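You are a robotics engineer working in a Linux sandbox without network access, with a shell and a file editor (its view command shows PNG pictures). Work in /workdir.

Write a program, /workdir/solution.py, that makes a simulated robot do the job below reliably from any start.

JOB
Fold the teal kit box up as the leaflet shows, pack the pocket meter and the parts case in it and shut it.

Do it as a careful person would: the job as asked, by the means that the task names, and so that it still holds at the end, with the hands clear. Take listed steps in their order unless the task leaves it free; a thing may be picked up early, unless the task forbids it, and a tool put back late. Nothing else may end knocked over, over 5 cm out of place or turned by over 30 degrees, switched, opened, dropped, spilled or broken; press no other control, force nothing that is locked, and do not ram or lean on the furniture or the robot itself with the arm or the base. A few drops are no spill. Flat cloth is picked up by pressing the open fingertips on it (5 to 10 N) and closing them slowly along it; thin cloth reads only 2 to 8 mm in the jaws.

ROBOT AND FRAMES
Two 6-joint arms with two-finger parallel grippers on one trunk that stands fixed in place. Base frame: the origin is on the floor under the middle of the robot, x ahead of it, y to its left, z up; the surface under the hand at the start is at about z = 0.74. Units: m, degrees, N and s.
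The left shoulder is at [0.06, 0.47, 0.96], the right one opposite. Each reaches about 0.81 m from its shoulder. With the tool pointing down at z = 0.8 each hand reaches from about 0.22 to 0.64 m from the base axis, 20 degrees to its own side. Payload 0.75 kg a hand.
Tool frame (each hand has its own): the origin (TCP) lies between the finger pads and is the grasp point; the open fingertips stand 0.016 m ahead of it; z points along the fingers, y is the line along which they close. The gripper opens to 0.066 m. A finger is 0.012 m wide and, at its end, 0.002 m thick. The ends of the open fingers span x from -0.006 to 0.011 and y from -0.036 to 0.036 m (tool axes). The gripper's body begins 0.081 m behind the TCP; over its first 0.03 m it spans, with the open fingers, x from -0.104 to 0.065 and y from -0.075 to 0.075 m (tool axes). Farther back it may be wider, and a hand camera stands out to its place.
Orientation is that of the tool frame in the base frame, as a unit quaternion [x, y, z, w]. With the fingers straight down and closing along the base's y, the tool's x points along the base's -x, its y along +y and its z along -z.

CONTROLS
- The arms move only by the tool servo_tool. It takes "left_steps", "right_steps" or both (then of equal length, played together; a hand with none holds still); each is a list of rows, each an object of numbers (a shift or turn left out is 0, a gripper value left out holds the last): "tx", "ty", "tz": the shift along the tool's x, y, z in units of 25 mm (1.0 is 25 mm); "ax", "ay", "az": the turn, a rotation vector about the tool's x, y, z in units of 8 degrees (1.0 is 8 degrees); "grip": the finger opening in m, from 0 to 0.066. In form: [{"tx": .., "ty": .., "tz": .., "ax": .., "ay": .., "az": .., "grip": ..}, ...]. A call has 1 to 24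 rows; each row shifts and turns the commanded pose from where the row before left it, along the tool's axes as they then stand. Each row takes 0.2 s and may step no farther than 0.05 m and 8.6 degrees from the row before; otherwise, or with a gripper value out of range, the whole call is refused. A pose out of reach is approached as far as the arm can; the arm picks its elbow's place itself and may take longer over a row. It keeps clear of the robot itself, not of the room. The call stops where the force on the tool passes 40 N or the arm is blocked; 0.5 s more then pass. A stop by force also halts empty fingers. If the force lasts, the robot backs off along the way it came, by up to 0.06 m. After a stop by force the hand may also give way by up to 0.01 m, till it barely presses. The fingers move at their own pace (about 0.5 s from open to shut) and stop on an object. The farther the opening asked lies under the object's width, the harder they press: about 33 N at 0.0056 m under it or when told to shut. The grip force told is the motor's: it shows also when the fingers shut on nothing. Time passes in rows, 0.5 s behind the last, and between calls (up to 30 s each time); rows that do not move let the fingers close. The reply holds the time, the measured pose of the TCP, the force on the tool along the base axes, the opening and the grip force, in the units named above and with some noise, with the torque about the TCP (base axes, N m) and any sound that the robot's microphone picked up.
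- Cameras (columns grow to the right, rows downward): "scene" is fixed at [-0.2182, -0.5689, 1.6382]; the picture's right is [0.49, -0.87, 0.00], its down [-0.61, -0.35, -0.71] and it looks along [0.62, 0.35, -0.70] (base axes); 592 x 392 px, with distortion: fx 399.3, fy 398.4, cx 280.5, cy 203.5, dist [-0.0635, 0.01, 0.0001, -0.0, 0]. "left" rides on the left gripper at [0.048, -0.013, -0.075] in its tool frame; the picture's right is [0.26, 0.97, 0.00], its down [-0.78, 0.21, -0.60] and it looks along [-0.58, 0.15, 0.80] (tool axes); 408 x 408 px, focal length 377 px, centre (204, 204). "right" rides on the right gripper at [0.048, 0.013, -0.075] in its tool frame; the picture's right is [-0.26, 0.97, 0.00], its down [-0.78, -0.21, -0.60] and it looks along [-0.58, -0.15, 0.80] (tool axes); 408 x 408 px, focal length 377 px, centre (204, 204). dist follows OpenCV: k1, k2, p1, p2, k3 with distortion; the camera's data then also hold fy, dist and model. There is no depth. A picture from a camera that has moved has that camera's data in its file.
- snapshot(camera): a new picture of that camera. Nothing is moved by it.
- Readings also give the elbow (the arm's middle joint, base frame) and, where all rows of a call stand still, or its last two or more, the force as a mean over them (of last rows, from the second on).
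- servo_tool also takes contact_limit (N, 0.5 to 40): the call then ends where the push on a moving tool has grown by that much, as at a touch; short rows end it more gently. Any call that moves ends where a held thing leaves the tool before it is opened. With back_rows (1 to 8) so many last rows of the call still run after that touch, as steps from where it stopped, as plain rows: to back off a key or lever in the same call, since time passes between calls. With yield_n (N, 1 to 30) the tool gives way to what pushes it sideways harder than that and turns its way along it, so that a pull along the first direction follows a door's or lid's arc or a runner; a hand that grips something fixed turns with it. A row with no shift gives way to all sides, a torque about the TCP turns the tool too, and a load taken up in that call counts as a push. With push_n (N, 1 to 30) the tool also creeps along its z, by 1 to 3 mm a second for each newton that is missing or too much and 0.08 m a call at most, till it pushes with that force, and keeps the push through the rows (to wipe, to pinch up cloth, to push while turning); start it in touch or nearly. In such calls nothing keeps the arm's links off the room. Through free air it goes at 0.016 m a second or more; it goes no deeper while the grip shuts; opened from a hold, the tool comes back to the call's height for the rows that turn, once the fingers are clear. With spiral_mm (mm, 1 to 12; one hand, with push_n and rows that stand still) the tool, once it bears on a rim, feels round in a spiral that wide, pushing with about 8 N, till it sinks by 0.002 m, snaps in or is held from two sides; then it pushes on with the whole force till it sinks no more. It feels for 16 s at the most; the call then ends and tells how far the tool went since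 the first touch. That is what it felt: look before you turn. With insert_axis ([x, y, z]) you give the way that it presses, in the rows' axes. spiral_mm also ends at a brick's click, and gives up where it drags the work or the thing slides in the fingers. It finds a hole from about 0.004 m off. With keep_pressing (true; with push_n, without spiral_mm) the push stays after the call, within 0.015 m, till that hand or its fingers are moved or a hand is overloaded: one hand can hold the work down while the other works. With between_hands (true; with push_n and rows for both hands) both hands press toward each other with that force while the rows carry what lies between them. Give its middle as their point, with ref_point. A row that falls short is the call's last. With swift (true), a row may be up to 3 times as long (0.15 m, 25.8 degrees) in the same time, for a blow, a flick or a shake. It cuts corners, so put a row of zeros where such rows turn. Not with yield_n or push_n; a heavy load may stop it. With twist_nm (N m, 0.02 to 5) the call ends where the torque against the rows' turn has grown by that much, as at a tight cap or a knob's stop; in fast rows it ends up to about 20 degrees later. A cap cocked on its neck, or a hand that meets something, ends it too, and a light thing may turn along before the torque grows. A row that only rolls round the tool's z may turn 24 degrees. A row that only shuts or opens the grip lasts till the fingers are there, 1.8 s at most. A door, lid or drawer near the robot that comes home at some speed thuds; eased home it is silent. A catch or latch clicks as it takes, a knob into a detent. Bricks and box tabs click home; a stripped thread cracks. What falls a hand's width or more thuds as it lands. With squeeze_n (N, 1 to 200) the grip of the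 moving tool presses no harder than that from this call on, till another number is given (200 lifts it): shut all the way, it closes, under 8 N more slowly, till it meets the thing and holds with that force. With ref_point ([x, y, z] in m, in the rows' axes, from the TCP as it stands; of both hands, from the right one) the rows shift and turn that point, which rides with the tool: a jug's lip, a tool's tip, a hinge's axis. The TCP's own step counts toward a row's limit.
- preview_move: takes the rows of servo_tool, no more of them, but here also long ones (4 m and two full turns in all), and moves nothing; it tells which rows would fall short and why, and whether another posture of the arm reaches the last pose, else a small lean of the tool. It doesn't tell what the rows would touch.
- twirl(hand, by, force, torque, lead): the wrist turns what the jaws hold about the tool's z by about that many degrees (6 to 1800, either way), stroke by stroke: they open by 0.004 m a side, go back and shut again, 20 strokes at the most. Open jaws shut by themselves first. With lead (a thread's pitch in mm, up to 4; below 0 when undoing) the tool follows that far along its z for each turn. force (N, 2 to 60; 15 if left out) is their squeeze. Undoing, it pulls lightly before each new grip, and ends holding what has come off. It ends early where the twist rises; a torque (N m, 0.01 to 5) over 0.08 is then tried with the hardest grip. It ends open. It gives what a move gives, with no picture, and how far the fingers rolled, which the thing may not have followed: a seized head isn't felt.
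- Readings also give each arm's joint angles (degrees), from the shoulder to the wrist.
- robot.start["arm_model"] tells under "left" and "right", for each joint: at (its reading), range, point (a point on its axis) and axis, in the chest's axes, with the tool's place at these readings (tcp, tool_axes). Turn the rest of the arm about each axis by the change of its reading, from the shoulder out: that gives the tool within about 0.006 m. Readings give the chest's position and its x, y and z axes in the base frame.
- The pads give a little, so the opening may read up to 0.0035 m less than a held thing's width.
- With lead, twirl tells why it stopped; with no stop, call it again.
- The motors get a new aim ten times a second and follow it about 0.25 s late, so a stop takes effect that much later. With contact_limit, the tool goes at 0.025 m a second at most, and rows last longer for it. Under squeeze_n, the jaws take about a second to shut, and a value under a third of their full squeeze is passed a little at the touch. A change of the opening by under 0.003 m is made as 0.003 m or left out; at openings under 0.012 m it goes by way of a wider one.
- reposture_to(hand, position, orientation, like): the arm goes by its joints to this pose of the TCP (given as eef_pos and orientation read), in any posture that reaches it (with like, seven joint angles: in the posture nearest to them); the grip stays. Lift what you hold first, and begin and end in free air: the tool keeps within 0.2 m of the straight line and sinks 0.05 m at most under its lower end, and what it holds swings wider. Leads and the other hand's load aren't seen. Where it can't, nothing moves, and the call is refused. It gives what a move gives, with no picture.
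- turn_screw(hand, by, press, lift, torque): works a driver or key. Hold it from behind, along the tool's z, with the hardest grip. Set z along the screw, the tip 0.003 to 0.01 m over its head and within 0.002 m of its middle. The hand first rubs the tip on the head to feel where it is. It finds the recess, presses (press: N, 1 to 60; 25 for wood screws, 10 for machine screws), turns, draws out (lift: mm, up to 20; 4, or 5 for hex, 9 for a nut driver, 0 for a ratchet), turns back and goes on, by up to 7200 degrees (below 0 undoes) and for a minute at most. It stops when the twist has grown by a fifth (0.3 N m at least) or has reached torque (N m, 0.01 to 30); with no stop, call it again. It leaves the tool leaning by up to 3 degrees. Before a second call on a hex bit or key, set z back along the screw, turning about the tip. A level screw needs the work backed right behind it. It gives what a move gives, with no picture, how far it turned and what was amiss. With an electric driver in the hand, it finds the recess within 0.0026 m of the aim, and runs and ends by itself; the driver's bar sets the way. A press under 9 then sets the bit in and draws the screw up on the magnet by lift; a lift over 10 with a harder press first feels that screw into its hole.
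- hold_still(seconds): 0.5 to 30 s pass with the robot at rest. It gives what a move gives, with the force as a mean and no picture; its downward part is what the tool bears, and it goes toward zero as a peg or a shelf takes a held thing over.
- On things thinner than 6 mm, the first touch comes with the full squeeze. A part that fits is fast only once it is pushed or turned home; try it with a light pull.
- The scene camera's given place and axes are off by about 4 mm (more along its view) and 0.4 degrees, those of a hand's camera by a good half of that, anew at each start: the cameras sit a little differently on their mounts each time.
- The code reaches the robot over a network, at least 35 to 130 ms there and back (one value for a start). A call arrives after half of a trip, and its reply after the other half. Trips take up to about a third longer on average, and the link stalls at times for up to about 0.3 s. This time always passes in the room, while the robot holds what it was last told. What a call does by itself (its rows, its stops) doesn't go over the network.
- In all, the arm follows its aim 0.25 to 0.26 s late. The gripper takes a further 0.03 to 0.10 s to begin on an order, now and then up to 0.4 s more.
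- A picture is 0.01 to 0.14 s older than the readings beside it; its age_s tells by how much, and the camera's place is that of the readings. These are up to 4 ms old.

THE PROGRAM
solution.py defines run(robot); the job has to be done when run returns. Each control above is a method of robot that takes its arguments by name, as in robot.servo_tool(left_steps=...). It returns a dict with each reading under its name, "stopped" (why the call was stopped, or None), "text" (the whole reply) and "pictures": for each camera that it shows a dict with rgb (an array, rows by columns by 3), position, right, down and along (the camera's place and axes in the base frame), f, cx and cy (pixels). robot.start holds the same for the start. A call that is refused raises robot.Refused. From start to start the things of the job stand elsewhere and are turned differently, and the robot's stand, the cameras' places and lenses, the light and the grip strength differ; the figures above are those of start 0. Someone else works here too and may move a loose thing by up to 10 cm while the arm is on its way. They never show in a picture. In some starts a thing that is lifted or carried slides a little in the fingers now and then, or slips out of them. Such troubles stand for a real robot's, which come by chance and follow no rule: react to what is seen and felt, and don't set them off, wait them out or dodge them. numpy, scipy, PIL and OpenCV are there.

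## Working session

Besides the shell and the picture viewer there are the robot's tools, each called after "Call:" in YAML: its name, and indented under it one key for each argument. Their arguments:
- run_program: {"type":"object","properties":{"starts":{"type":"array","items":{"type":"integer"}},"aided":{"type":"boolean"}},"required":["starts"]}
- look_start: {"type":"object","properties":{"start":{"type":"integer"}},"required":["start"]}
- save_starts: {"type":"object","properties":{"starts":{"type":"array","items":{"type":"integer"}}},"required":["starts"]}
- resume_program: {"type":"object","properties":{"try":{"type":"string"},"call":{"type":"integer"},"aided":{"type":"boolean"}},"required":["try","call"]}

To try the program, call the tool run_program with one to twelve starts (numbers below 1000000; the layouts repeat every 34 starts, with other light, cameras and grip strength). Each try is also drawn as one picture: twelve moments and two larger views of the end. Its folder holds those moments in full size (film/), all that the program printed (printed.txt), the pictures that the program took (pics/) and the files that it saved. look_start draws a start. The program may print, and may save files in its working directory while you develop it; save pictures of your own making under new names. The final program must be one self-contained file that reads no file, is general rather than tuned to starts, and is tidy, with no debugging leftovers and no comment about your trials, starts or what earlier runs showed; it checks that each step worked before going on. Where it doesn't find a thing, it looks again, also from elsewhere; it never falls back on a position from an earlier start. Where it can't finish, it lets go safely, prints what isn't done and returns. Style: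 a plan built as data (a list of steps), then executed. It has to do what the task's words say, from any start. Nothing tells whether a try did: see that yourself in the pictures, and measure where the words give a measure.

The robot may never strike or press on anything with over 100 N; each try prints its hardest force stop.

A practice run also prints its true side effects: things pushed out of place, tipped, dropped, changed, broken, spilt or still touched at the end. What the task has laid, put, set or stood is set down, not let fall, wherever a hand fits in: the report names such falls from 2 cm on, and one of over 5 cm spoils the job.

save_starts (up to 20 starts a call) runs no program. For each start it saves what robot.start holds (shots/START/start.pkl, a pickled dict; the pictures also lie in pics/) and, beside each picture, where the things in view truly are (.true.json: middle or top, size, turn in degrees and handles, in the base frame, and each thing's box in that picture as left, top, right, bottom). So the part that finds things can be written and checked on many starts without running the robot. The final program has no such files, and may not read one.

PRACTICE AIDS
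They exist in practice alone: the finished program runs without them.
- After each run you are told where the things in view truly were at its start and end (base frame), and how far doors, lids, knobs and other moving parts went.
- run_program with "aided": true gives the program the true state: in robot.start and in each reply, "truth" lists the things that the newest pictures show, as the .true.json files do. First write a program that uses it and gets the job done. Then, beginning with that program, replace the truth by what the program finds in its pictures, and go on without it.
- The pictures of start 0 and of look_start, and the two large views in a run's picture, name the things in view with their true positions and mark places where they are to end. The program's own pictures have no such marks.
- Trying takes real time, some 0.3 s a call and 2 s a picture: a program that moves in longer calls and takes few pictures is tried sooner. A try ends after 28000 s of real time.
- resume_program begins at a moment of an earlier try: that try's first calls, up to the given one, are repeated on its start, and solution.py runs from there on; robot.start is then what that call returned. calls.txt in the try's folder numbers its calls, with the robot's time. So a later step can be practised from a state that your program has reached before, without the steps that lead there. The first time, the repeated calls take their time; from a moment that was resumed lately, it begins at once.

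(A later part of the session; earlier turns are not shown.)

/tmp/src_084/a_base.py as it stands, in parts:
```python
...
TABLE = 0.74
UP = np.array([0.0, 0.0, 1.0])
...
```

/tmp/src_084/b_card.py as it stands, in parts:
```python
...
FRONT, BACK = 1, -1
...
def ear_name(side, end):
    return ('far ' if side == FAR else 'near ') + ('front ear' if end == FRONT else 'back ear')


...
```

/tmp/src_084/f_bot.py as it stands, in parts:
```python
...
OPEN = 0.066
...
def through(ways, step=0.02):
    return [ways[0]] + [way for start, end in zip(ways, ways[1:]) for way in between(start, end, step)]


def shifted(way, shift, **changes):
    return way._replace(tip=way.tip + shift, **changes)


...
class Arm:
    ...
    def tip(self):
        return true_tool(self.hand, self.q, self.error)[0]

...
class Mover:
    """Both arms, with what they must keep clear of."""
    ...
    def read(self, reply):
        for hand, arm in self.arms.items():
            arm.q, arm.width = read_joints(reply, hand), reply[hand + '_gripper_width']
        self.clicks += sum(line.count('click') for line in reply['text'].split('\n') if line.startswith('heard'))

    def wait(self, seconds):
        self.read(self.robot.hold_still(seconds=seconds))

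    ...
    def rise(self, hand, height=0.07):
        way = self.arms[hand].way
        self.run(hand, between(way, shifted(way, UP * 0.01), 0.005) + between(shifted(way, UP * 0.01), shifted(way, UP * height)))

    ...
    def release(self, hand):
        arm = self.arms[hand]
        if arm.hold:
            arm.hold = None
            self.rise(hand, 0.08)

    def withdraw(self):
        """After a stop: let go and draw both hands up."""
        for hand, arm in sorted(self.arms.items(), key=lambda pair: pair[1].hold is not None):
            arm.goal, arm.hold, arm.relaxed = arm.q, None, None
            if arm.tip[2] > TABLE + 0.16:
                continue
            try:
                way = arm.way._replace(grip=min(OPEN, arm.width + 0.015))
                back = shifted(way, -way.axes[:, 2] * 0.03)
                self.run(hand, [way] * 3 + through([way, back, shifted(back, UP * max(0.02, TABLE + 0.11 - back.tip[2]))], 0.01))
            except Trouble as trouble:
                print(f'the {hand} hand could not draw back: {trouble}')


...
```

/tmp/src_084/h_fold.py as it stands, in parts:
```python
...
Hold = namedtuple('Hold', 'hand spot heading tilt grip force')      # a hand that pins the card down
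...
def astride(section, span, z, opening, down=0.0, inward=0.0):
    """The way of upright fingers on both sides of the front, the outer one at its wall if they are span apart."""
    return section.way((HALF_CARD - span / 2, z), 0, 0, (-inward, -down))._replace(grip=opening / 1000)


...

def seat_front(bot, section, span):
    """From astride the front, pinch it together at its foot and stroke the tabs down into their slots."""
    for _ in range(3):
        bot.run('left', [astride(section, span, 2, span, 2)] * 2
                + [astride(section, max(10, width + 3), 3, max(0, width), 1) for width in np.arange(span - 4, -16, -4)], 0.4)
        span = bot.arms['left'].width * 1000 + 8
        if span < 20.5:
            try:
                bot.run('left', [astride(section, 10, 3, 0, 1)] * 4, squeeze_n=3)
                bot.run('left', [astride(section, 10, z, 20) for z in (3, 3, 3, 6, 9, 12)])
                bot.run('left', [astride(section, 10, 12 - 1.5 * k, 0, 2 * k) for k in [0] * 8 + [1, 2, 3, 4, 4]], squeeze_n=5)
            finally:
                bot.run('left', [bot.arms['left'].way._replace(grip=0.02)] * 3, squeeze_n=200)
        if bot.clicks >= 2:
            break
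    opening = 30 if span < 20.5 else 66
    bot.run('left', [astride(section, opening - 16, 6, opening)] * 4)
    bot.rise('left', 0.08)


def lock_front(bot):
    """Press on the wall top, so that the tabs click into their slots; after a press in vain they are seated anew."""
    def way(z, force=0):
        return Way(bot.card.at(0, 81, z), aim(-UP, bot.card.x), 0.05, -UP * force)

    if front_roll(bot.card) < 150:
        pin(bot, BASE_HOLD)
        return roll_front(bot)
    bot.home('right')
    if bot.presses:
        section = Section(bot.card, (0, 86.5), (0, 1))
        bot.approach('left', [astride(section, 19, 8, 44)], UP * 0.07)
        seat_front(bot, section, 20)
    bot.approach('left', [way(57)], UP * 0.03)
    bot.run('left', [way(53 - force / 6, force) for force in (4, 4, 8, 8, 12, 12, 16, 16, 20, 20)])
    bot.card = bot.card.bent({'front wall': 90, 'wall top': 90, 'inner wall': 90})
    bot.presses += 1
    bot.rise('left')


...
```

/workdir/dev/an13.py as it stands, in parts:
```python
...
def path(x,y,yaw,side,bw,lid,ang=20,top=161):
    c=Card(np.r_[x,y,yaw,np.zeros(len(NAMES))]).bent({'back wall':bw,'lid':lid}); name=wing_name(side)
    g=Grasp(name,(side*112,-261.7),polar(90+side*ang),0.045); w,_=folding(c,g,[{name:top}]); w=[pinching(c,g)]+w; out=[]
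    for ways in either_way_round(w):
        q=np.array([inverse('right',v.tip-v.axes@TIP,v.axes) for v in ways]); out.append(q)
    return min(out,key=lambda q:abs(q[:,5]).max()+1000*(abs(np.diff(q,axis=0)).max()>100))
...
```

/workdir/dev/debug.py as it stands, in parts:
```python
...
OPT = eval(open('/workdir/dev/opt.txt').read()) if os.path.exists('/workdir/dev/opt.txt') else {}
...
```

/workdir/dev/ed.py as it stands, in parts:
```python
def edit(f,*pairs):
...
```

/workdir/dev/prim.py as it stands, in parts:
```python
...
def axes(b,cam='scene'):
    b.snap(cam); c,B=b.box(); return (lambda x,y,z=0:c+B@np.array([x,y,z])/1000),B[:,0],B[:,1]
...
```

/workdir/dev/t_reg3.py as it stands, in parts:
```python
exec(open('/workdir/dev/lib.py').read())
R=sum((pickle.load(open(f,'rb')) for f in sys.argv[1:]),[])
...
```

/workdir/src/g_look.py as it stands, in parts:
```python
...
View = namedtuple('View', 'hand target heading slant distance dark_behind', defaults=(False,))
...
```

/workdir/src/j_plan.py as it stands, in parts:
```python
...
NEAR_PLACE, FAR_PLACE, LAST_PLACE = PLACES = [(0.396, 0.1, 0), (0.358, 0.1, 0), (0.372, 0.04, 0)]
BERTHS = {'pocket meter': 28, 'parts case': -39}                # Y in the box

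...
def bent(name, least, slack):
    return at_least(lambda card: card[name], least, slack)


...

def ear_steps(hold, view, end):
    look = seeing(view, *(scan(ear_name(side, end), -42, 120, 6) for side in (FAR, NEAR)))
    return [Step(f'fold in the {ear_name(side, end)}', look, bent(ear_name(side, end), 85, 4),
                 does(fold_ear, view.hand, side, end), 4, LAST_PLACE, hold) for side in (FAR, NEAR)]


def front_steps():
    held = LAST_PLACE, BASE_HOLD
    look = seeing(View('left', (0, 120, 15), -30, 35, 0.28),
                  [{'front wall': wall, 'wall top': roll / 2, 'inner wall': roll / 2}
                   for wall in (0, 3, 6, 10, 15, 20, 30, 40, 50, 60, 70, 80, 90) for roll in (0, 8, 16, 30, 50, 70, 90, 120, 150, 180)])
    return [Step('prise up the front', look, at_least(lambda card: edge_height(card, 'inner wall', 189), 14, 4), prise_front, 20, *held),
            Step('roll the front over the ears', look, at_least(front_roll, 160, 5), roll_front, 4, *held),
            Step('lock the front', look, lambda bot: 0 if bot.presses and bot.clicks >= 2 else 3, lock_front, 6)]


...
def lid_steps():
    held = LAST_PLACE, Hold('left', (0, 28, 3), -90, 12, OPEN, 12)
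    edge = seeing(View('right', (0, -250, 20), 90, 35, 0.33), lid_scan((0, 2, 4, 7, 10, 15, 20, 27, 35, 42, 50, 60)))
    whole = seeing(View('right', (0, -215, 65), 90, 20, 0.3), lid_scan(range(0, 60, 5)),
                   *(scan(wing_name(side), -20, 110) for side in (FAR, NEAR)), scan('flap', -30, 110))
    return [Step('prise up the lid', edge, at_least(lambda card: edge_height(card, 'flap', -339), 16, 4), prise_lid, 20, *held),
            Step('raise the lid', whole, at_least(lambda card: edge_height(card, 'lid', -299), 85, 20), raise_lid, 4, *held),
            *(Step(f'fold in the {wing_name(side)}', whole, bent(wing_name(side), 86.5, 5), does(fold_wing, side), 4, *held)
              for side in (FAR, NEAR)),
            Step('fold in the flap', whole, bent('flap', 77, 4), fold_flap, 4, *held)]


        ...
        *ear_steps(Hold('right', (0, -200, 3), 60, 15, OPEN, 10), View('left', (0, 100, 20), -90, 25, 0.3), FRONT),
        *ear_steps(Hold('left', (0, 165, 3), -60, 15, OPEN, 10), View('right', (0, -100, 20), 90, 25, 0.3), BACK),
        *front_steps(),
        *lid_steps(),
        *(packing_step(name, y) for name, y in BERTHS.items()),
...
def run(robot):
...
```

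```bash
cd /workdir; cp -r src /tmp/src_085; cat > /tmp/e1.py <<'P'
import sys; sys.path.insert(0,'/workdir/dev')
from ed import edit
edit('f_bot.py',("""            arm.goal, arm.hold, arm.relaxed = arm.q, None, None
            if arm.tip[2] > TABLE + 0.16:
                continue
            try:
                way = arm.way._replace(grip=min(OPEN, arm.width + 0.015))
                back = shifted(way, -way.axes[:, 2] * 0.03)
                self.run(hand, [way] * 3 + through([way, back, shifted(back, UP * max(0.02, TABLE + 0.11 - back.tip[2]))], 0.01))
""","""            arm.goal, arm.relaxed = arm.q, None
            way = arm.way._replace(grip=min(OPEN, arm.width + 0.015))
            back = shifted(way, -way.axes[:, 2] * 0.03)
            try:
                if arm.hold:
                    self.release(hand)
                elif arm.tip[2] < TABLE + 0.16:
                    self.run(hand, [way] * 3 + through([way, back, shifted(back, UP * max(0.02, TABLE + 0.11 - back.tip[2]))], 0.01))
"""))
edit('h_fold.py',("""    for _ in range(3):
        bot.run('left', [astride(section, span, 2, span, 2)] * 2""","""    for squeeze in SQUEEZES:
        bot.run('left', [astride(section, span, 2, span, 2)] * 2"""),
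("""                bot.run('left', [astride(section, 10, 12 - 1.5 * k, 0, 2 * k) for k in [0] * 8 + [1, 2, 3, 4, 4]], squeeze_n=5)
""","""                bot.run('left', [astride(section, 10, 12 - 1.5 * k, 0, squeeze * k * STROKE, INWARD) for k in [0] * 8 + [1, 2, 3, 4, 4]], squeeze_n=squeeze)
"""),
("def seat_front(","SQUEEZES, STROKE, INWARD = (8, 5, 12, 6, 9), 0.4, 0\n\n\ndef seat_front("))
edit('j_plan.py',("def ear_steps(hold, view, end):","def ear_steps(hold, view, end, least=85):"),
("bent(ear_name(side, end), 85, 4)","bent(ear_name(side, end), least, 4)"),
("""    held = LAST_PLACE, Hold('left', (0, 28, 3), -90, 12, OPEN, 12)
""","""    held = LAST_PLACE, INSIDE_HOLD
"""),
("""BERTHS = {""","""INSIDE_HOLD = Hold('left', (0, 28, 3), -90, 12, OPEN, 12)
BACK_EARS_VIEW = View('right', (0, -100, 20), 90, 25, 0.3)
BERTHS = {"""),
("View('right', (0, -100, 20), 90, 25, 0.3), BACK),\n        *front_steps(),\n","BACK_EARS_VIEW, BACK),\n        *front_steps(),\n        *ear_steps(INSIDE_HOLD, BACK_EARS_VIEW, BACK, 83),\n"),
("lock_front, 6)]","lock_front, 10)]"))
P
python3 /tmp/e1.py; echo "{'until':20}" > dev/opt.txt; ./res 085_start1071 260; ./mk; cat dev/fake.py | head -60; grep -n "^2[01] #" runs/085_start1069/out.txt
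```

```text
19 act 721.1
1949 solution.py
# kinematic stand-in: checks the planning on the saved starts
import sys,pickle,json,glob,os,numpy as np
os.chdir('/tmp')
exec(''.join(open(f).read() for f in sorted(glob.glob('/workdir/src/[a-j]_*.py'))))
class Fake:
    class Refused(Exception): pass
    def __init__(s,k):
        s.start=pickle.load(open(f'/workdir/shots/{k}/start.pkl','rb')); s.cmd={h:forward(h,read_joints(s.start,h))[:2] for h in HANDS}; s.g={h:0.066 for h in HANDS}; s.t=0; s.n=0
    def reply(s):
        r=dict(text='',stopped=None,t=s.t); s.n+=1
        for h in HANDS:
            if inverse(h,*s.cmd[h]) is None: print('      cmd out of reach',h)
            p,R=forward(h,bot.arms[h].goal)[:2]
            r[h+'_eef_pos']=p; r[h+'_orientation']=Rotation.from_matrix(R).as_quat(); r[h+'_gripper_width']=max(s.g[h],0.002) if s.g[h]!=0.046 else 0.05
        return r
    def servo_tool(s,**kw):
        for h in HANDS:
            rows=kw.get(h+'_steps',[]); assert len(rows)<=24
            for r in rows:
                p,R=s.cmd[h]; d=np.array([r['tx'],r['ty'],r['tz']])*0.025; a=np.array([r['ax'],r['ay'],r['az']])*8; assert np.linalg.norm(d)<=0.05 and np.linalg.norm(a)<=8.6
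                s.cmd[h]=(p+R@d,R@turn(a)); s.g[h]=r['grip']
        s.t+=0.5+0.2*max(len(kw.get(h+'_steps',[])) for h in HANDS); return s.reply()
    def reposture_to(s,hand,position,orientation): s.cmd[hand]=(np.array(position),Rotation.from_quat(orientation).as_matrix()); bot.arms[hand].goal=bot.arms[hand].q; return s.reply()
    def hold_still(s,seconds): s.t+=seconds; return s.reply()
class Pic:
    green=blue=np.zeros((408,408)); clear=np.ones((408,408)); q=None
    def project(s,p): return np.full((len(p),2),100.)
def snap(self,hand=None): p=Pic(); p.q=hand and self.arms[hand].q; p.hand=hand; return p
Worker.snapshot=snap
lies_at=lambda *a:True
def look(self,view,scans=()):
    if not self.arms[OTHER[view.hand]].hold: self.home(OTHER[view.hand])
    self.card_view(view)
_look=Worker.look; Worker.look=look; _look_for=Worker.look_for
def why(self,h,qs,w):
    arm,other=self.arms[h],self.arms[OTHER[h]].hull(); best=(9,)
    for q in qs:
        b=arm.hull(q,w); best=min(best,*[(round(v*1000),n,tuple(map(int,q))) for n,v in (('other',gap(b,other)-0.008),('stand',gap_to_stand(b)-0.004),('leaflet',gap_to_leaflet(b)+0.01),('joint',np.minimum(q-JOINT_LOW,JOINT_HIGH-q).min()/1000))])
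    return best
_choose=Mover.choose
def choose(self,h,options,*a,**k):
    try: return _choose(self,h,options,*a,**k)
    except Trouble:
        for ways in options[:2]:
            try: qs=np.array([self.arms[h].joints(w) for w in ways]); print('      option',why(self,h,qs,0.03),'jump',abs(np.diff(qs,axis=0)).max() if len(qs)>1 else 0)
            except Trouble as e: print('      option',e)
        raise
Mover.choose=choose
_play=Mover.play
def play(self,paths,joints=None,**kw):
    joints=joints or {h:[self.arms[h].joints(w) for w in ws] for h,ws in paths.items()}
    for h,qs in joints.items():
        if len(paths)==1 or not self.arms[h].hold:
            r=self.clearance(h,qs[::3]+qs[-1:],self.arms[h].grip if len(paths)>1 else max(w.grip for w in paths[h]))
            if r<-0.002 and self.calibrated: print('      %s tight %s %.0f'%(text,h,r*1000),why(self,h,qs,self.arms[h].grip),[f.name for f in __import__('traceback').extract_stack()][-4:-1],paths[h][-1].tip.round(3))
    if os.environ.get('LOW'):
        for h,qs in joints.items():
            if self.arms[h].hold: continue
            ws=[w.grip for w in paths[h]]; tipz=[];bodyz=[]
            for q,w in zip(qs,ws):
83:20 #294 827s lock the front
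87:21 #300 838s prise up the lid
```

Call:
resume_program:
  try: "085_start1071"
  call: 260
  aided: true

```text
start 1071: the program ran to its end; ended at 781 s after 27 calls; force stops 0; side effects: none; picture: runs/086_start1071/film.png
truly, at the start (base frame, m): teal kit box middle [0.337, 0.001, 0.742], turned 156.0 degrees; pocket meter middle [0.505, 0.225, 0.748], turned 29.0 degrees; teal kit box inside top [0.337, -0.001, 0.743], turned 156.0 degrees; parts case middle [0.565, -0.462, 0.748], turned 98.0 degrees; teal kit box left back ear middle [0.395, -0.145, 0.742], turned to -0.0 degrees (shut 90.0, open 0.0); teal kit box left lid wing middle [0.342, -0.241, 0.741], turned to 0.0 degrees (shut 90.0, open 0.0); teal kit box front wall middle [0.382, 0.103, 0.742], turned to 0.0 degrees (shut 90.0, open 0.0); teal kit box wall top middle [0.393, 0.129, 0.742], turned to 0.0 degrees (shut 90.0, open 0.0); teal kit box lid middle [0.251, -0.198, 0.741], turned to 0.1 degrees (shut 90.0, open 0.0); teal kit box back wall middle [0.293, -0.101, 0.742], turned to -0.1 degrees (shut 90.0, open 0.0); teal kit box inner wall middle [0.404, 0.154, 0.742], turned to 0.0 degrees (shut 90.0, open 0.0); teal kit box right front ear middle [0.281, 0.148, 0.742], turned to 0.0 degrees (shut 90.0, open 0.0); teal kit box right side middle [0.236, 0.045, 0.742], turned to -0.0 degrees (shut 90.0, open 0.0); teal kit box left front ear middle [0.484, 0.06, 0.742], turned to 0.0 degrees (shut 90.0, open 0.0); teal kit box left side middle [0.439, -0.043, 0.742], turned to -0.0 degrees (shut 90.0, open 0.0); teal kit box lid flap middle [0.21, -0.291, 0.741], turned to -0.0 degrees (shut 90.0, open 0.0)
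truly, at the end (base frame, m): teal kit box middle [0.373, 0.037, 0.742], turned 179.0 degrees; teal kit box inside top [0.373, 0.035, 0.743], turned 179.0 degrees; parts case middle [0.565, -0.462, 0.748], turned 98.0 degrees; teal kit box wall top middle [0.375, 0.12, 0.791], turned to 88.3 degrees (shut 90.0, open 0.0); teal kit box front wall middle [0.375, 0.124, 0.766], turned to 89.4 degrees (shut 90.0, open 0.0); teal kit box inner wall middle [0.375, 0.117, 0.767], turned to 90.8 degrees (shut 90.0, open 0.0); teal kit box lid flap middle [0.365, -0.282, 0.742], turned to 0.2 degrees (shut 90.0, open 0.0); teal kit box right side middle [0.286, 0.039, 0.766], turned to 89.6 degrees (shut 90.0, open 0.0); teal kit box lid middle [0.367, -0.18, 0.741], turned to 0.0 degrees (shut 90.0, open 0.0); teal kit box right lid wing middle [0.266, -0.181, 0.742], turned to 0.2 degrees (shut 90.0, open 0.0); teal kit box left lid wing middle [0.468, -0.186, 0.742], turned to 0.1 degrees (shut 90.0, open 0.0); teal kit box left side middle [0.46, 0.035, 0.766], turned to 89.6 degrees (shut 90.0, open 0.0); teal kit box right back ear middle [0.312, -0.044, 0.766], turned to 90.9 degrees (shut 90.0, open 0.0); teal kit box back wall middle [0.37, -0.074, 0.742], turned to -0.0 degrees (shut 90.0, open 0.0); teal kit box left back ear middle [0.43, -0.048, 0.766], turned to 88.6 degrees (shut 90.0, open 0.0); white bearing cap middle [0.389, 0.517, 0.762], turned -90.0 degrees
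truly, parts that move: teal kit box left back ear turns from 90 (shut) to 0 (open) degrees: -0 at the start, -27 to 149.2 on the way, 88.6 at the end; teal kit box left lid wing turns from 90 (shut) to 0 (open) degrees: 0 at the start, 0 to 0.2 on the way, 0.1 at the end; teal kit box front wall turns from 90 (shut) to 0 (open) degrees: 0 at the start, -1.1 to 90.6 on the way, 89.4 at the end; teal kit box wall top turns from 90 (shut) to 0 (open) degrees: 0 at the start, -1.6 to 96.5 on the way, 88.3 at the end; teal kit box lid turns from 90 (shut) to 0 (open) degrees: 0.1 at the start, -0.2 to 1.6 on the way, 0 at the end; teal kit box back wall turns from 90 (shut) to 0 (open) degrees: -0.1 at the start, -1.5 to 0.3 on the way, -0 at the end; teal kit box inner wall turns from 90 (shut) to 0 (open) degrees: 0 at the start, -1.2 to 108.8 on the way, 90.8 at the end; teal kit box right front ear turns from 90 (shut) to 0 (open) degrees: 0 at the start, -25 to 152.6 on the way, 89.6 at the end
```

```bash
cd /workdir; cat > dev/seat.sh <<'E'
#!/bin/bash
for s in "$@"; do echo $s; grep -E "seat_front l|roll_front l|lock_front l|heard|!!|>>" runs/$s/verb.txt | sed -E 's/ q \[[^]]*\]//; s/\[[^]]*\] (fs|fw)/\1/; s/ fs=.*//; s/[a-z_]*\/([a-z]+)_front l/\1/' | cut -c1-150; done
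E
chmod +x dev/seat.sh; dev/seat.sh 086_start1071
```

```text
086_start1071
   >> #266 stopped in row 24 (left hand): the held thing left the tool; the commanded pose is now the measured one
   >> #267 stopped in row 3 (left hand): the held thing left the tool; the commanded pose is now the measured one
#268 743s roll tip [-0.9 72.1 2.2] err [-0.9 -3.4 -0.3] F [4 -6 16] w26.9 | fw=89 wt=96 iw=61
#269 746s seat tip [-1.0 80.6 3.1] err [-1.0 -2.4 0.1] F [-4 -1 4] w9.9 | fw=90 wt=70 iw=109
#270 747s seat tip [-0.4 81.1 2.8] err [-0.4 -1.9 -0.2] F [-3 -1 2] w9.3 | fw=90 wt=77 iw=103
#271 749s seat tip [3.0 83.7 8.7] err [3.0 0.7 -3.3] F [2 -2 -8] w20.2 | fw=90 wt=79 iw=100
   >> #272 heard: click, click
#272 753s seat tip [1.5 81.9 5.9] err [1.5 -1.1 -0.1] F [5 -8 12] w9.0 | fw=90 wt=81 iw=100
#273 754s seat tip [1.9 85.7 2.5] err [1.8 2.7 -3.5] F [-5 5 -1] w19.8 | fw=90 wt=81 iw=98
#274 755s seat tip [4.7 83.3 6.1] err [4.7 2.3 0.1] F [-5 5 -1] w29.8 | fw=90 wt=81 iw=98
#284 778s lock tip [-0.0 81.9 51.4] err [-0.0 0.9 1.7] F [-0 0 19] w49.6 | fw=90 wt=88 iw=91
```

```bash
cd /workdir; cat > dev/hook.py <<'E'
SQUEEZES = OPT.get('sq', SQUEEZES); STROKE = OPT.get('stroke', STROKE); INWARD = OPT.get('inward', INWARD)
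_r = Mover.run
def _run2(self, hand, ways, share=0.0, **o):
    if o.get('squeeze_n') == 3 and OPT.get('skip3'): return
    return _r(self, hand, ways, share, **o)
Mover.run = _run2
E
echo "{'until':19,'hook':1,'skip3':1,'sq':(5,5,8,8,12)}" > dev/opt.txt; ./mk; head -c 600 runs/085_start1071/calls.txt; sed -n '262,270p' runs/085_start1071/calls.txt | cut -c1-200
```

```text
1949 solution.py
1 0.8 s reposture_to
2 4.8 s servo_tool
3 5.6 s reposture_to
4 8.2 s servo_tool
5 8.2 s snapshot
6 13.7 s servo_tool
7 13.7 s snapshot
8 20.8 s servo_tool
9 22.1 s servo_tool
10 22.2 s snapshot
11 28.6 s servo_tool
12 28.6 s snapshot
13 35.3 s servo_tool
14 36.0 s servo_tool
15 36.1 s snapshot
16 43.2 s servo_tool
17 45.0 s servo_tool
18 45.0 s snapshot
19 51.7 s servo_tool
20 54.9 s servo_tool
21 55.0 s snapshot
22 61.2 s servo_tool
23 63.8 s servo_tool
24 63.8 s snapshot
25 70.5 s servo_tool
26 72.8 s servo_tool
27 72.8 s snapshot
28 79.2 s servo_tool
29 79.3 s snapshot
30 85.9 s servo_tool
262 727.3 s servo_tool
263 732.7 s servo_tool
264 738.8 s servo_tool
265 740.9 s servo_tool
266 743.9 s servo_tool
267 745.2 s servo_tool
268 747.0 s servo_tool
269 750.2 s servo_tool
270 751.4 s servo_tool
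```

Call:
resume_program:
  try: "085_start1071"
  call: 260
  aided: true

```text
start 1071: the program ran to its end; ended at 776 s after 24 calls; force stops 0; side effects: kit box is still touched; picture: runs/087_start1071/film.png
truly, at the start (base frame, m): teal kit box middle [0.337, 0.001, 0.742], turned 156.0 degrees; pocket meter middle [0.505, 0.225, 0.748], turned 29.0 degrees; teal kit box inside top [0.337, -0.001, 0.743], turned 156.0 degrees; parts case middle [0.565, -0.462, 0.748], turned 98.0 degrees; teal kit box left back ear middle [0.395, -0.145, 0.742], turned to -0.0 degrees (shut 90.0, open 0.0); teal kit box left lid wing middle [0.342, -0.241, 0.741], turned to 0.0 degrees (shut 90.0, open 0.0); teal kit box front wall middle [0.382, 0.103, 0.742], turned to 0.0 degrees (shut 90.0, open 0.0); teal kit box wall top middle [0.393, 0.129, 0.742], turned to 0.0 degrees (shut 90.0, open 0.0); teal kit box lid middle [0.251, -0.198, 0.741], turned to 0.1 degrees (shut 90.0, open 0.0); teal kit box back wall middle [0.293, -0.101, 0.742], turned to -0.1 degrees (shut 90.0, open 0.0); teal kit box inner wall middle [0.404, 0.154, 0.742], turned to 0.0 degrees (shut 90.0, open 0.0); teal kit box right front ear middle [0.281, 0.148, 0.742], turned to 0.0 degrees (shut 90.0, open 0.0); teal kit box right side middle [0.236, 0.045, 0.742], turned to -0.0 degrees (shut 90.0, open 0.0); teal kit box left front ear middle [0.484, 0.06, 0.742], turned to 0.0 degrees (shut 90.0, open 0.0); teal kit box left side middle [0.439, -0.043, 0.742], turned to -0.0 degrees (shut 90.0, open 0.0); teal kit box lid flap middle [0.21, -0.291, 0.741], turned to -0.0 degrees (shut 90.0, open 0.0)
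truly, at the end (base frame, m): teal kit box middle [0.373, 0.038, 0.741], turned 179.0 degrees; pocket meter middle [0.522, 0.375, 0.748], turned 0.0 degrees; teal kit box inside top [0.373, 0.036, 0.743], turned 179.0 degrees; parts case middle [0.565, -0.462, 0.748], turned 98.0 degrees; teal kit box back wall middle [0.371, -0.073, 0.741], turned to 0.1 degrees (shut 90.0, open 0.0); teal kit box right back ear middle [0.312, -0.043, 0.766], turned to 91.0 degrees (shut 90.0, open 0.0); teal kit box left back ear middle [0.43, -0.047, 0.766], turned to 88.6 degrees (shut 90.0, open 0.0); teal kit box right side middle [0.287, 0.04, 0.766], turned to 89.7 degrees (shut 90.0, open 0.0); teal kit box left side middle [0.46, 0.036, 0.766], turned to 89.9 degrees (shut 90.0, open 0.0); teal kit box inner wall middle [0.375, 0.118, 0.767], turned to 97.2 degrees (shut 90.0, open 0.0); teal kit box front wall middle [0.375, 0.125, 0.766], turned to 89.5 degrees (shut 90.0, open 0.0); teal kit box wall top middle [0.375, 0.122, 0.791], turned to 81.9 degrees (shut 90.0, open 0.0); teal kit box lid middle [0.368, -0.179, 0.742], turned to -0.1 degrees (shut 90.0, open 0.0); teal kit box right lid wing middle [0.267, -0.18, 0.742], turned to 0.2 degrees (shut 90.0, open 0.0); teal kit box left lid wing middle [0.469, -0.185, 0.742], turned to 0.1 degrees (shut 90.0, open 0.0); teal kit box lid flap middle [0.366, -0.281, 0.742], turned to 0.1 degrees (shut 90.0, open 0.0)
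truly, parts that move: teal kit box left back ear turns from 90 (shut) to 0 (open) degrees: -0 at the start, -0 to 88.7 on the way, 88.6 at the end; teal kit box left lid wing turns from 90 (shut) to 0 (open) degrees: 0 at the start, 0 to 0.1 on the way, 0.1 at the end; teal kit box front wall turns from 90 (shut) to 0 (open) degrees: 0 at the start, 0 to 90.6 on the way, 89.5 at the end; teal kit box wall top turns from 90 (shut) to 0 (open) degrees: 0 at the start, -0.1 to 98.1 on the way, 81.9 at the end; teal kit box lid turns from 90 (shut) to 0 (open) degrees: 0.1 at the start, -0.2 to 0.1 on the way, -0.1 at the end; teal kit box back wall turns from 90 (shut) to 0 (open) degrees: -0.1 at the start, -0.1 to 0.2 on the way, 0.1 at the end; teal kit box inner wall turns from 90 (shut) to 0 (open) degrees: 0 at the start, 0 to 109.5 on the way, 97.2 at the end; teal kit box right front ear turns from 90 (shut) to 0 (open) degrees: 0 at the start, 0 to 92.5 on the way, 89.6 at the end
```

```bash
cd /workdir; dev/seat.sh 087_start1071
```

```text
087_start1071
   >> #266 stopped in row 24 (left hand): the held thing left the tool; the commanded pose is now the measured one
   >> #278 heard: click, click
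```

```bash
cd /workdir; sed -i 's/_run2/wrapped/g' dev/hook.py; grep -E "l tip|heard|>>" runs/087_start1071/verb.txt | sed -E 's/ q \[[^]]*\]//; s/\[[^]]*\] (fs|fw)/\1/; s/ fs=.*//' | cut -c1-150
```

```text
#261 722s view/fly l tip [-97.1 178.8 154.4] err [-1.3 0.7 0.4] F [10 -12 -2] w65.9 | fw=12
#263 727s approach/fly l tip [-5.9 217.6 46.4] err [-5.9 2.6 -2.1] F [4 -0 5] w0.0 | fw=12
#264 728s move/_run2 l tip [-1.9 205.8 7.5] err [-1.9 0.8 -1.0] F [-10 3 7] w0.0 | fw=12
   >> #266 stopped in row 24 (left hand): the held thing left the tool; the commanded pose is now the measured one
#267 741s roll_front/_run2 l tip [1.9 72.8 3.1] err [1.9 -2.7 0.6] F [5 -5 15] w27.5 | fw=90 wt=97 iw=59
#268 744s seat_front/_run2 l tip [1.4 81.7 3.1] err [1.4 -1.3 0.1] F [3 -5 6] w10.6 | fw=90 wt=70 iw=108
#269 746s seat_front/_run2 l tip [3.0 83.6 9.8] err [3.0 0.6 -2.2] F [1 -2 -9] w20.5 | fw=90 wt=70 iw=108
#270 749s seat_front/_run2 l tip [2.4 82.3 5.5] err [2.4 -0.7 -0.5] F [2 -4 7] w10.2 | fw=90 wt=70 iw=108
#271 750s seat_front/_run2 l tip [0.2 84.4 3.2] err [0.2 1.4 -2.8] F [-6 6 -2] w20.5 | fw=90 wt=70 iw=108
#272 753s seat_front/_run2 l tip [2.2 83.3 2.5] err [2.2 0.3 -0.5] F [-9 8 2] w8.6 | fw=90 wt=71 iw=110
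#273 754s seat_front/_run2 l tip [2.9 82.7 9.9] err [2.9 -0.3 -2.1] F [2 -3 -9] w19.5 | fw=90 wt=70 iw=108
#274 758s seat_front/_run2 l tip [1.5 82.6 4.2] err [1.5 -0.4 -1.8] F [2 -2 5] w10.2 | fw=90 wt=70 iw=109
#275 759s seat_front/_run2 l tip [1.2 84.1 3.3] err [1.2 1.1 -2.7] F [-4 4 -1] w20.2 | fw=90 wt=70 iw=109
#276 762s seat_front/_run2 l tip [1.8 83.4 2.3] err [1.8 0.4 -0.7] F [-3 3 1] w8.6 | fw=90 wt=71 iw=109
#277 764s seat_front/_run2 l tip [4.6 80.7 11.8] err [4.6 -2.3 -0.2] F [8 -10 -9] w19.5 | fw=90 wt=70 iw=108
   >> #278 heard: click, click
#278 767s seat_front/_run2 l tip [2.0 83.4 3.1] err [2.0 0.4 -2.9] F [1 -1 10] w9.0 | fw=90 wt=82 iw=98
#279 768s seat_front/_run2 l tip [1.8 84.5 2.3] err [1.8 1.5 -3.7] F [-0 -0 -1] w19.5 | fw=90 wt=82 iw=97
#280 769s seat_front/_run2 l tip [2.8 82.1 4.1] err [2.8 1.1 -1.9] F [-1 0 -2] w29.4 | fw=90 wt=82 iw=97
#281 771s rise/_run2 l tip [4.3 80.4 85.2] err [4.3 -0.6 -0.8] F [-2 2 -8] w29.4 | fw=90 wt=82 iw=97
#283 776s view/fly l tip [-87.5 182.2 157.7] err [1.6 -0.3 1.2] F [7 -12 -3] w65.6 | fw=90 wt=82 iw=97
```

```bash
cd /workdir; cat > /tmp/e2.py <<'P'
import sys,re; sys.path.insert(0,'/workdir/dev')
s=open('/workdir/src/h_fold.py').read()
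a=s.index('SQUEEZES, STROKE, INWARD'); b=s.index('def lock_front')
new='''def seat_front(bot, section, span):
    """From astride the front, pinch it together at its foot and stroke the tabs down into their slots."""
    for squeeze in (8, 11, 6, 9, 12):
        bot.run('left', [astride(section, span, 2, span, 2)] * 2
                + [astride(section, max(10, width + 3), 3, max(0, width), 1) for width in np.arange(span - 4, -16, -4)], 0.4)
        width = max(10, bot.arms['left'].width * 1000)
        top = 12 if width < 12.5 else 24                # an inner wall that gapes has caught on the finger, higher up
        stroke = [astride(section, width + (10 - width) * t, top * (1 - t / 2), 0, 1.6 * squeeze * t)
                  for t in [0] * 8 + [0.25, 0.5, 0.75, 1, 1]]
        try:
            bot.run('left', [astride(section, width, 3, 0, 1)] * 4, squeeze_n=3)
            bot.run('left', [astride(section, width, z, width + 10) for z in (3, 3, *range(3, top + 1, 3))])
            bot.run('left', stroke, squeeze_n=squeeze)
        finally:
            span = bot.arms['left'].width * 1000 + 10
            bot.run('left', [bot.arms['left'].way._replace(grip=span / 1000)] * 3, squeeze_n=200)
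        if bot.clicks >= 2:
            break
    opening = 30 if span < 22.5 else 66
    bot.run('left', [astride(section, opening - 16, 6, opening)] * 4)
    bot.rise('left', 0.08)


'''
open('/workdir/src/h_fold.py','w').write(s[:a]+new+s[b:])
P
python3 /tmp/e2.py; cat > dev/hook.py <<'E'
_seat = seat_front
def seat_front(bot, section, span):
    G['k'] = G.get('k', 0) + 1
    if G['k'] > OPT.get('spoil', 0): return _seat(bot, section, span)
    bot.run('left', [astride(section, span, 2, span, 2)] * 2 + [astride(section, max(10, width + 3), 3, max(0, width), 1) for width in np.arange(span - 4, 12, -4)], 0.4)
    bot.run('left', [astride(section, 50, 6, 66)] * 4); bot.rise('left', 0.08)
E
echo "{'until':20,'hook':1,'spoil':1}" > dev/opt.txt; ./mk
```

```text
1949 solution.py
```

Call:
resume_program:
  try: "085_start1071"
  call: 260
  aided: true

```text
start 1071: the program ran to its end; ended at 805 s after 36 calls; force stops 0; side effects: none; picture: runs/088_start1071/film.png
truly, at the start (base frame, m): teal kit box middle [0.337, 0.001, 0.742], turned 156.0 degrees; pocket meter middle [0.505, 0.225, 0.748], turned 29.0 degrees; teal kit box inside top [0.337, -0.001, 0.743], turned 156.0 degrees; parts case middle [0.565, -0.462, 0.748], turned 98.0 degrees; teal kit box left back ear middle [0.395, -0.145, 0.742], turned to -0.0 degrees (shut 90.0, open 0.0); teal kit box left lid wing middle [0.342, -0.241, 0.741], turned to 0.0 degrees (shut 90.0, open 0.0); teal kit box front wall middle [0.382, 0.103, 0.742], turned to 0.0 degrees (shut 90.0, open 0.0); teal kit box wall top middle [0.393, 0.129, 0.742], turned to 0.0 degrees (shut 90.0, open 0.0); teal kit box lid middle [0.251, -0.198, 0.741], turned to 0.1 degrees (shut 90.0,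 open 0.0); teal kit box back wall middle [0.293, -0.101, 0.742], turned to -0.1 degrees (shut 90.0, open 0.0); teal kit box inner wall middle [0.404, 0.154, 0.742], turned to 0.0 degrees (shut 90.0, open 0.0); teal kit box right front ear middle [0.281, 0.148, 0.742], turned to 0.0 degrees (shut 90.0, open 0.0); teal kit box right side middle [0.236, 0.045, 0.742], turned to -0.0 degrees (shut 90.0, open 0.0); teal kit box left front ear middle [0.484, 0.06, 0.742], turned to 0.0 degrees (shut 90.0, open 0.0); teal kit box left side middle [0.439, -0.043, 0.742], turned to -0.0 degrees (shut 90.0, open 0.0); teal kit box lid flap middle [0.21, -0.291, 0.741], turned to -0.0 degrees (shut 90.0, open 0.0)
truly, at the end (base frame, m): teal kit box middle [0.375, 0.037, 0.741], turned 178.0 degrees; teal kit box inside top [0.375, 0.035, 0.743], turned 178.0 degrees; parts case middle [0.565, -0.462, 0.748], turned 98.0 degrees; teal kit box wall top middle [0.377, 0.12, 0.791], turned to 85.5 degrees (shut 90.0, open 0.0); teal kit box front wall middle [0.378, 0.123, 0.766], turned to 89.4 degrees (shut 90.0, open 0.0); teal kit box inner wall middle [0.377, 0.116, 0.767], turned to 93.7 degrees (shut 90.0, open 0.0); teal kit box lid flap middle [0.365, -0.282, 0.742], turned to 0.1 degrees (shut 90.0, open 0.0); teal kit box right side middle [0.288, 0.039, 0.766], turned to 89.0 degrees (shut 90.0, open 0.0); teal kit box lid middle [0.368, -0.181, 0.741], turned to 0.0 degrees (shut 90.0, open 0.0); teal kit box right lid wing middle [0.267, -0.181, 0.742], turned to 0.2 degrees (shut 90.0, open 0.0); teal kit box left lid wing middle [0.469, -0.187, 0.742], turned to 0.1 degrees (shut 90.0, open 0.0); teal kit box left side middle [0.462, 0.034, 0.766], turned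 to 89.0 degrees (shut 90.0, open 0.0); teal kit box right back ear middle [0.313, -0.044, 0.766], turned to 90.9 degrees (shut 90.0, open 0.0); teal kit box back wall middle [0.371, -0.075, 0.741], turned to -0.0 degrees (shut 90.0, open 0.0); teal kit box left back ear middle [0.431, -0.049, 0.766], turned to 88.6 degrees (shut 90.0, open 0.0); white bearing cap middle [0.389, 0.517, 0.762], turned -90.0 degrees
truly, parts that move: teal kit box left back ear turns from 90 (shut) to 0 (open) degrees: -0 at the start, -0 to 88.7 on the way, 88.6 at the end; teal kit box left lid wing turns from 90 (shut) to 0 (open) degrees: 0 at the start, 0 to 0.1 on the way, 0.1 at the end; teal kit box front wall turns from 90 (shut) to 0 (open) degrees: 0 at the start, 0 to 90.6 on the way, 89.4 at the end; teal kit box wall top turns from 90 (shut) to 0 (open) degrees: 0 at the start, -0.1 to 97 on the way, 85.5 at the end; teal kit box lid turns from 90 (shut) to 0 (open) degrees: 0.1 at the start, -0.2 to 0.1 on the way, 0 at the end; teal kit box back wall turns from 90 (shut) to 0 (open) degrees: -0.1 at the start, -0.1 to 0.2 on the way, -0 at the end; teal kit box inner wall turns from 90 (shut) to 0 (open) degrees: 0 at the start, 0 to 109.1 on the way, 93.7 at the end; teal kit box right front ear turns from 90 (shut) to 0 (open) degrees: 0 at the start, 0 to 92.7 on the way, 89.6 at the end
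```

```bash
cd /workdir; dev/seat.sh 088_start1071
```

```text
088_start1071
   >> #266 stopped in row 24 (left hand): the held thing left the tool; the commanded pose is now the measured one
#267 743s roll tip [1.3 73.2 1.8] err [1.3 -2.3 -0.7] F [6 -7 16] w26.2 | fw=89 wt=97 iw=62
#268 745s seat tip [0.0 77.3 3.1] err [0.0 -2.7 0.1] F [10 -15 -8] w19.2 | fw=89 wt=80 iw=87
#269 746s seat tip [4.7 67.7 6.6] err [4.7 4.7 0.6] F [-10 11 1] w65.9 | fw=69 wt=55 iw=44
   >> #276 stopped in row 20 (left hand): the held thing left the tool; the commanded pose is now the measured one
#277 768s roll tip [0.2 75.9 2.0] err [0.2 0.4 -0.5] F [2 2 11] w25.9 | fw=88 wt=82 iw=77
#278 771s seat tip [-0.1 84.2 3.0] err [-0.1 1.2 0.0] F [0 1 -1] w8.6 | fw=90 wt=71 iw=109
#279 773s seat tip [-0.1 84.2 3.0] err [-0.1 1.2 0.0] F [-4 5 -2] w9.0 | fw=90 wt=72 iw=108
#280 774s seat tip [-1.4 82.8 9.7] err [-1.4 -0.2 -2.3] F [2 -3 -9] w20.2 | fw=90 wt=77 iw=102
   >> #281 heard: click, click
#281 778s seat tip [-0.7 84.2 4.0] err [-0.7 1.2 -2.0] F [7 -7 7] w9.0 | fw=90 wt=81 iw=99
#282 779s seat tip [-2.2 84.1 3.2] err [-2.2 1.1 -2.8] F [2 -1 -2] w18.9 | fw=90 wt=81 iw=98
#283 780s seat tip [-2.0 81.1 5.0] err [-2.0 0.1 -1.0] F [-1 2 -1] w29.8 | fw=90 wt=81 iw=98
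#293 800s lock tip [-0.4 80.5 52.2] err [-0.4 -0.5 2.5] F [5 -6 18] w49.6 | fw=90 wt=85 iw=94
```

```bash
cd /workdir; cat > dev/hook.py <<'E'
_seat = seat_front
def seat_front(bot, section, span):
    G['k'] = G.get('k', 0) + 1
    if G['k'] > OPT.get('spoil', 0): return _seat(bot, section, span)
    bot.run('left', [astride(section, span, 2, span, 2)] * 2 + [astride(section, max(10, width + 3), 3, max(0, width), 1) for width in np.arange(span - 4, -16, -4)], 0.4)
    bot.wait(30)
    bot.run('left', [astride(section, 14, 6, 30)] * 4); bot.rise('left', 0.08)
E
./mk
```

```text
1949 solution.py
```

Call:
resume_program:
  try: "085_start1071"
  call: 260
  aided: true

```text
start 1071: the program ran to its end; ended at 832 s after 38 calls; force stops 0; side effects: none; picture: runs/089_start1071/film.png
truly, at the start (base frame, m): teal kit box middle [0.337, 0.001, 0.742], turned 156.0 degrees; pocket meter middle [0.505, 0.225, 0.748], turned 29.0 degrees; teal kit box inside top [0.337, -0.001, 0.743], turned 156.0 degrees; parts case middle [0.565, -0.462, 0.748], turned 98.0 degrees; teal kit box left back ear middle [0.395, -0.145, 0.742], turned to -0.0 degrees (shut 90.0, open 0.0); teal kit box left lid wing middle [0.342, -0.241, 0.741], turned to 0.0 degrees (shut 90.0, open 0.0); teal kit box front wall middle [0.382, 0.103, 0.742], turned to 0.0 degrees (shut 90.0, open 0.0); teal kit box wall top middle [0.393, 0.129, 0.742], turned to 0.0 degrees (shut 90.0, open 0.0); teal kit box lid middle [0.251, -0.198, 0.741], turned to 0.1 degrees (shut 90.0, open 0.0); teal kit box back wall middle [0.293, -0.101, 0.742], turned to -0.1 degrees (shut 90.0, open 0.0); teal kit box inner wall middle [0.404, 0.154, 0.742], turned to 0.0 degrees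 (shut 90.0, open 0.0); teal kit box right front ear middle [0.281, 0.148, 0.742], turned to 0.0 degrees (shut 90.0, open 0.0); teal kit box right side middle [0.236, 0.045, 0.742], turned to -0.0 degrees (shut 90.0, open 0.0); teal kit box left front ear middle [0.484, 0.06, 0.742], turned to 0.0 degrees (shut 90.0, open 0.0); teal kit box left side middle [0.439, -0.043, 0.742], turned to -0.0 degrees (shut 90.0, open 0.0); teal kit box lid flap middle [0.21, -0.291, 0.741], turned to -0.0 degrees (shut 90.0, open 0.0)
truly, at the end (base frame, m): teal kit box middle [0.376, 0.034, 0.742], turned 178.0 degrees; teal kit box inside top [0.376, 0.033, 0.743], turned 178.0 degrees; parts case middle [0.565, -0.462, 0.748], turned 98.0 degrees; teal kit box wall top middle [0.378, 0.118, 0.791], turned to 84.6 degrees (shut 90.0, open 0.0); teal kit box front wall middle [0.378, 0.121, 0.766], turned to 89.4 degrees (shut 90.0, open 0.0); teal kit box inner wall middle [0.378, 0.114, 0.767], turned to 94.5 degrees (shut 90.0, open 0.0); teal kit box lid flap middle [0.366, -0.284, 0.742], turned to 0.1 degrees (shut 90.0, open 0.0); teal kit box right side middle [0.289, 0.037, 0.766], turned to 89.0 degrees (shut 90.0, open 0.0); teal kit box lid middle [0.369, -0.183, 0.741], turned to 0.0 degrees (shut 90.0, open 0.0); teal kit box right lid wing middle [0.268, -0.183, 0.742], turned to 0.2 degrees (shut 90.0, open 0.0); teal kit box left lid wing middle [0.47, -0.189, 0.742], turned to 0.1 degrees (shut 90.0, open 0.0); teal kit box left side middle [0.463, 0.032, 0.766], turned to 89.0 degrees (shut 90.0, open 0.0); teal kit box right back ear middle [0.314, -0.047, 0.766], turned to 90.7 degrees (shut 90.0, open 0.0); teal kit box back wall middle [0.372, -0.077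, 0.742], turned to -0.0 degrees (shut 90.0, open 0.0); teal kit box left back ear middle [0.433, -0.051, 0.766], turned to 88.3 degrees (shut 90.0, open 0.0); white bearing cap middle [0.389, 0.517, 0.762], turned -90.0 degrees
truly, parts that move: teal kit box left back ear turns from 90 (shut) to 0 (open) degrees: -0 at the start, -0 to 88.7 on the way, 88.3 at the end; teal kit box left lid wing turns from 90 (shut) to 0 (open) degrees: 0 at the start, 0 to 0.1 on the way, 0.1 at the end; teal kit box front wall turns from 90 (shut) to 0 (open) degrees: 0 at the start, 0 to 90.6 on the way, 89.4 at the end; teal kit box wall top turns from 90 (shut) to 0 (open) degrees: 0 at the start, -0.1 to 98.1 on the way, 84.6 at the end; teal kit box lid turns from 90 (shut) to 0 (open) degrees: 0.1 at the start, -0.2 to 0.2 on the way, 0 at the end; teal kit box back wall turns from 90 (shut) to 0 (open) degrees: -0.1 at the start, -0.4 to 0.2 on the way, -0 at the end; teal kit box inner wall turns from 90 (shut) to 0 (open) degrees: 0 at the start, 0 to 108.6 on the way, 94.5 at the end; teal kit box right front ear turns from 90 (shut) to 0 (open) degrees: 0 at the start, 0 to 92.1 on the way, 89.6 at the end
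```

```bash
cd /workdir; dev/seat.sh 089_start1071
```

```text
089_start1071
   >> #266 stopped in row 24 (left hand): the held thing left the tool; the commanded pose is now the measured one
#267 741s roll tip [1.4 73.5 1.8] err [1.4 -2.0 -0.7] F [7 -7 16] w27.5 | fw=90 wt=97 iw=60
#268 744s seat tip [1.2 82.6 3.0] err [1.2 -0.4 0.0] F [0 -1 5] w9.9 | fw=90 wt=70 iw=109
#270 776s seat tip [3.7 82.7 4.0] err [3.7 1.7 -2.0] F [-1 2 -1] w30.4 | fw=90 wt=70 iw=108
#280 798s lock tip [1.8 82.0 53.4] err [1.8 1.0 3.8] F [10 -10 22] w49.3 | fw=90 wt=70 iw=107
#286 810s seat tip [-0.1 83.0 3.2] err [-0.1 0.0 0.2] F [3 -2 0] w8.6 | fw=90 wt=72 iw=108
#287 812s seat tip [-0.2 82.9 3.2] err [-0.2 -0.1 0.2] F [2 -4 0] w9.0 | fw=90 wt=72 iw=108
#288 814s seat tip [1.1 81.3 13.7] err [1.1 -1.7 1.7] F [6 -5 -8] w19.8 | fw=90 wt=73 iw=106
   >> #289 heard: click, click
#289 817s seat tip [0.1 82.9 6.1] err [0.1 -0.1 0.1] F [10 -9 10] w9.0 | fw=90 wt=81 iw=99
#290 818s seat tip [-0.8 82.9 6.0] err [-0.8 -0.1 -0.0] F [-4 4 -2] w19.2 | fw=90 wt=81 iw=98
#291 819s seat tip [0.1 81.1 8.2] err [0.1 0.1 2.2] F [-2 2 -0] w30.1 | fw=90 wt=81 iw=98
#295 828s lock tip [0.0 81.4 51.8] err [0.0 0.4 2.1] F [0 1 18] w49.6 | fw=90 wt=84 iw=95
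```

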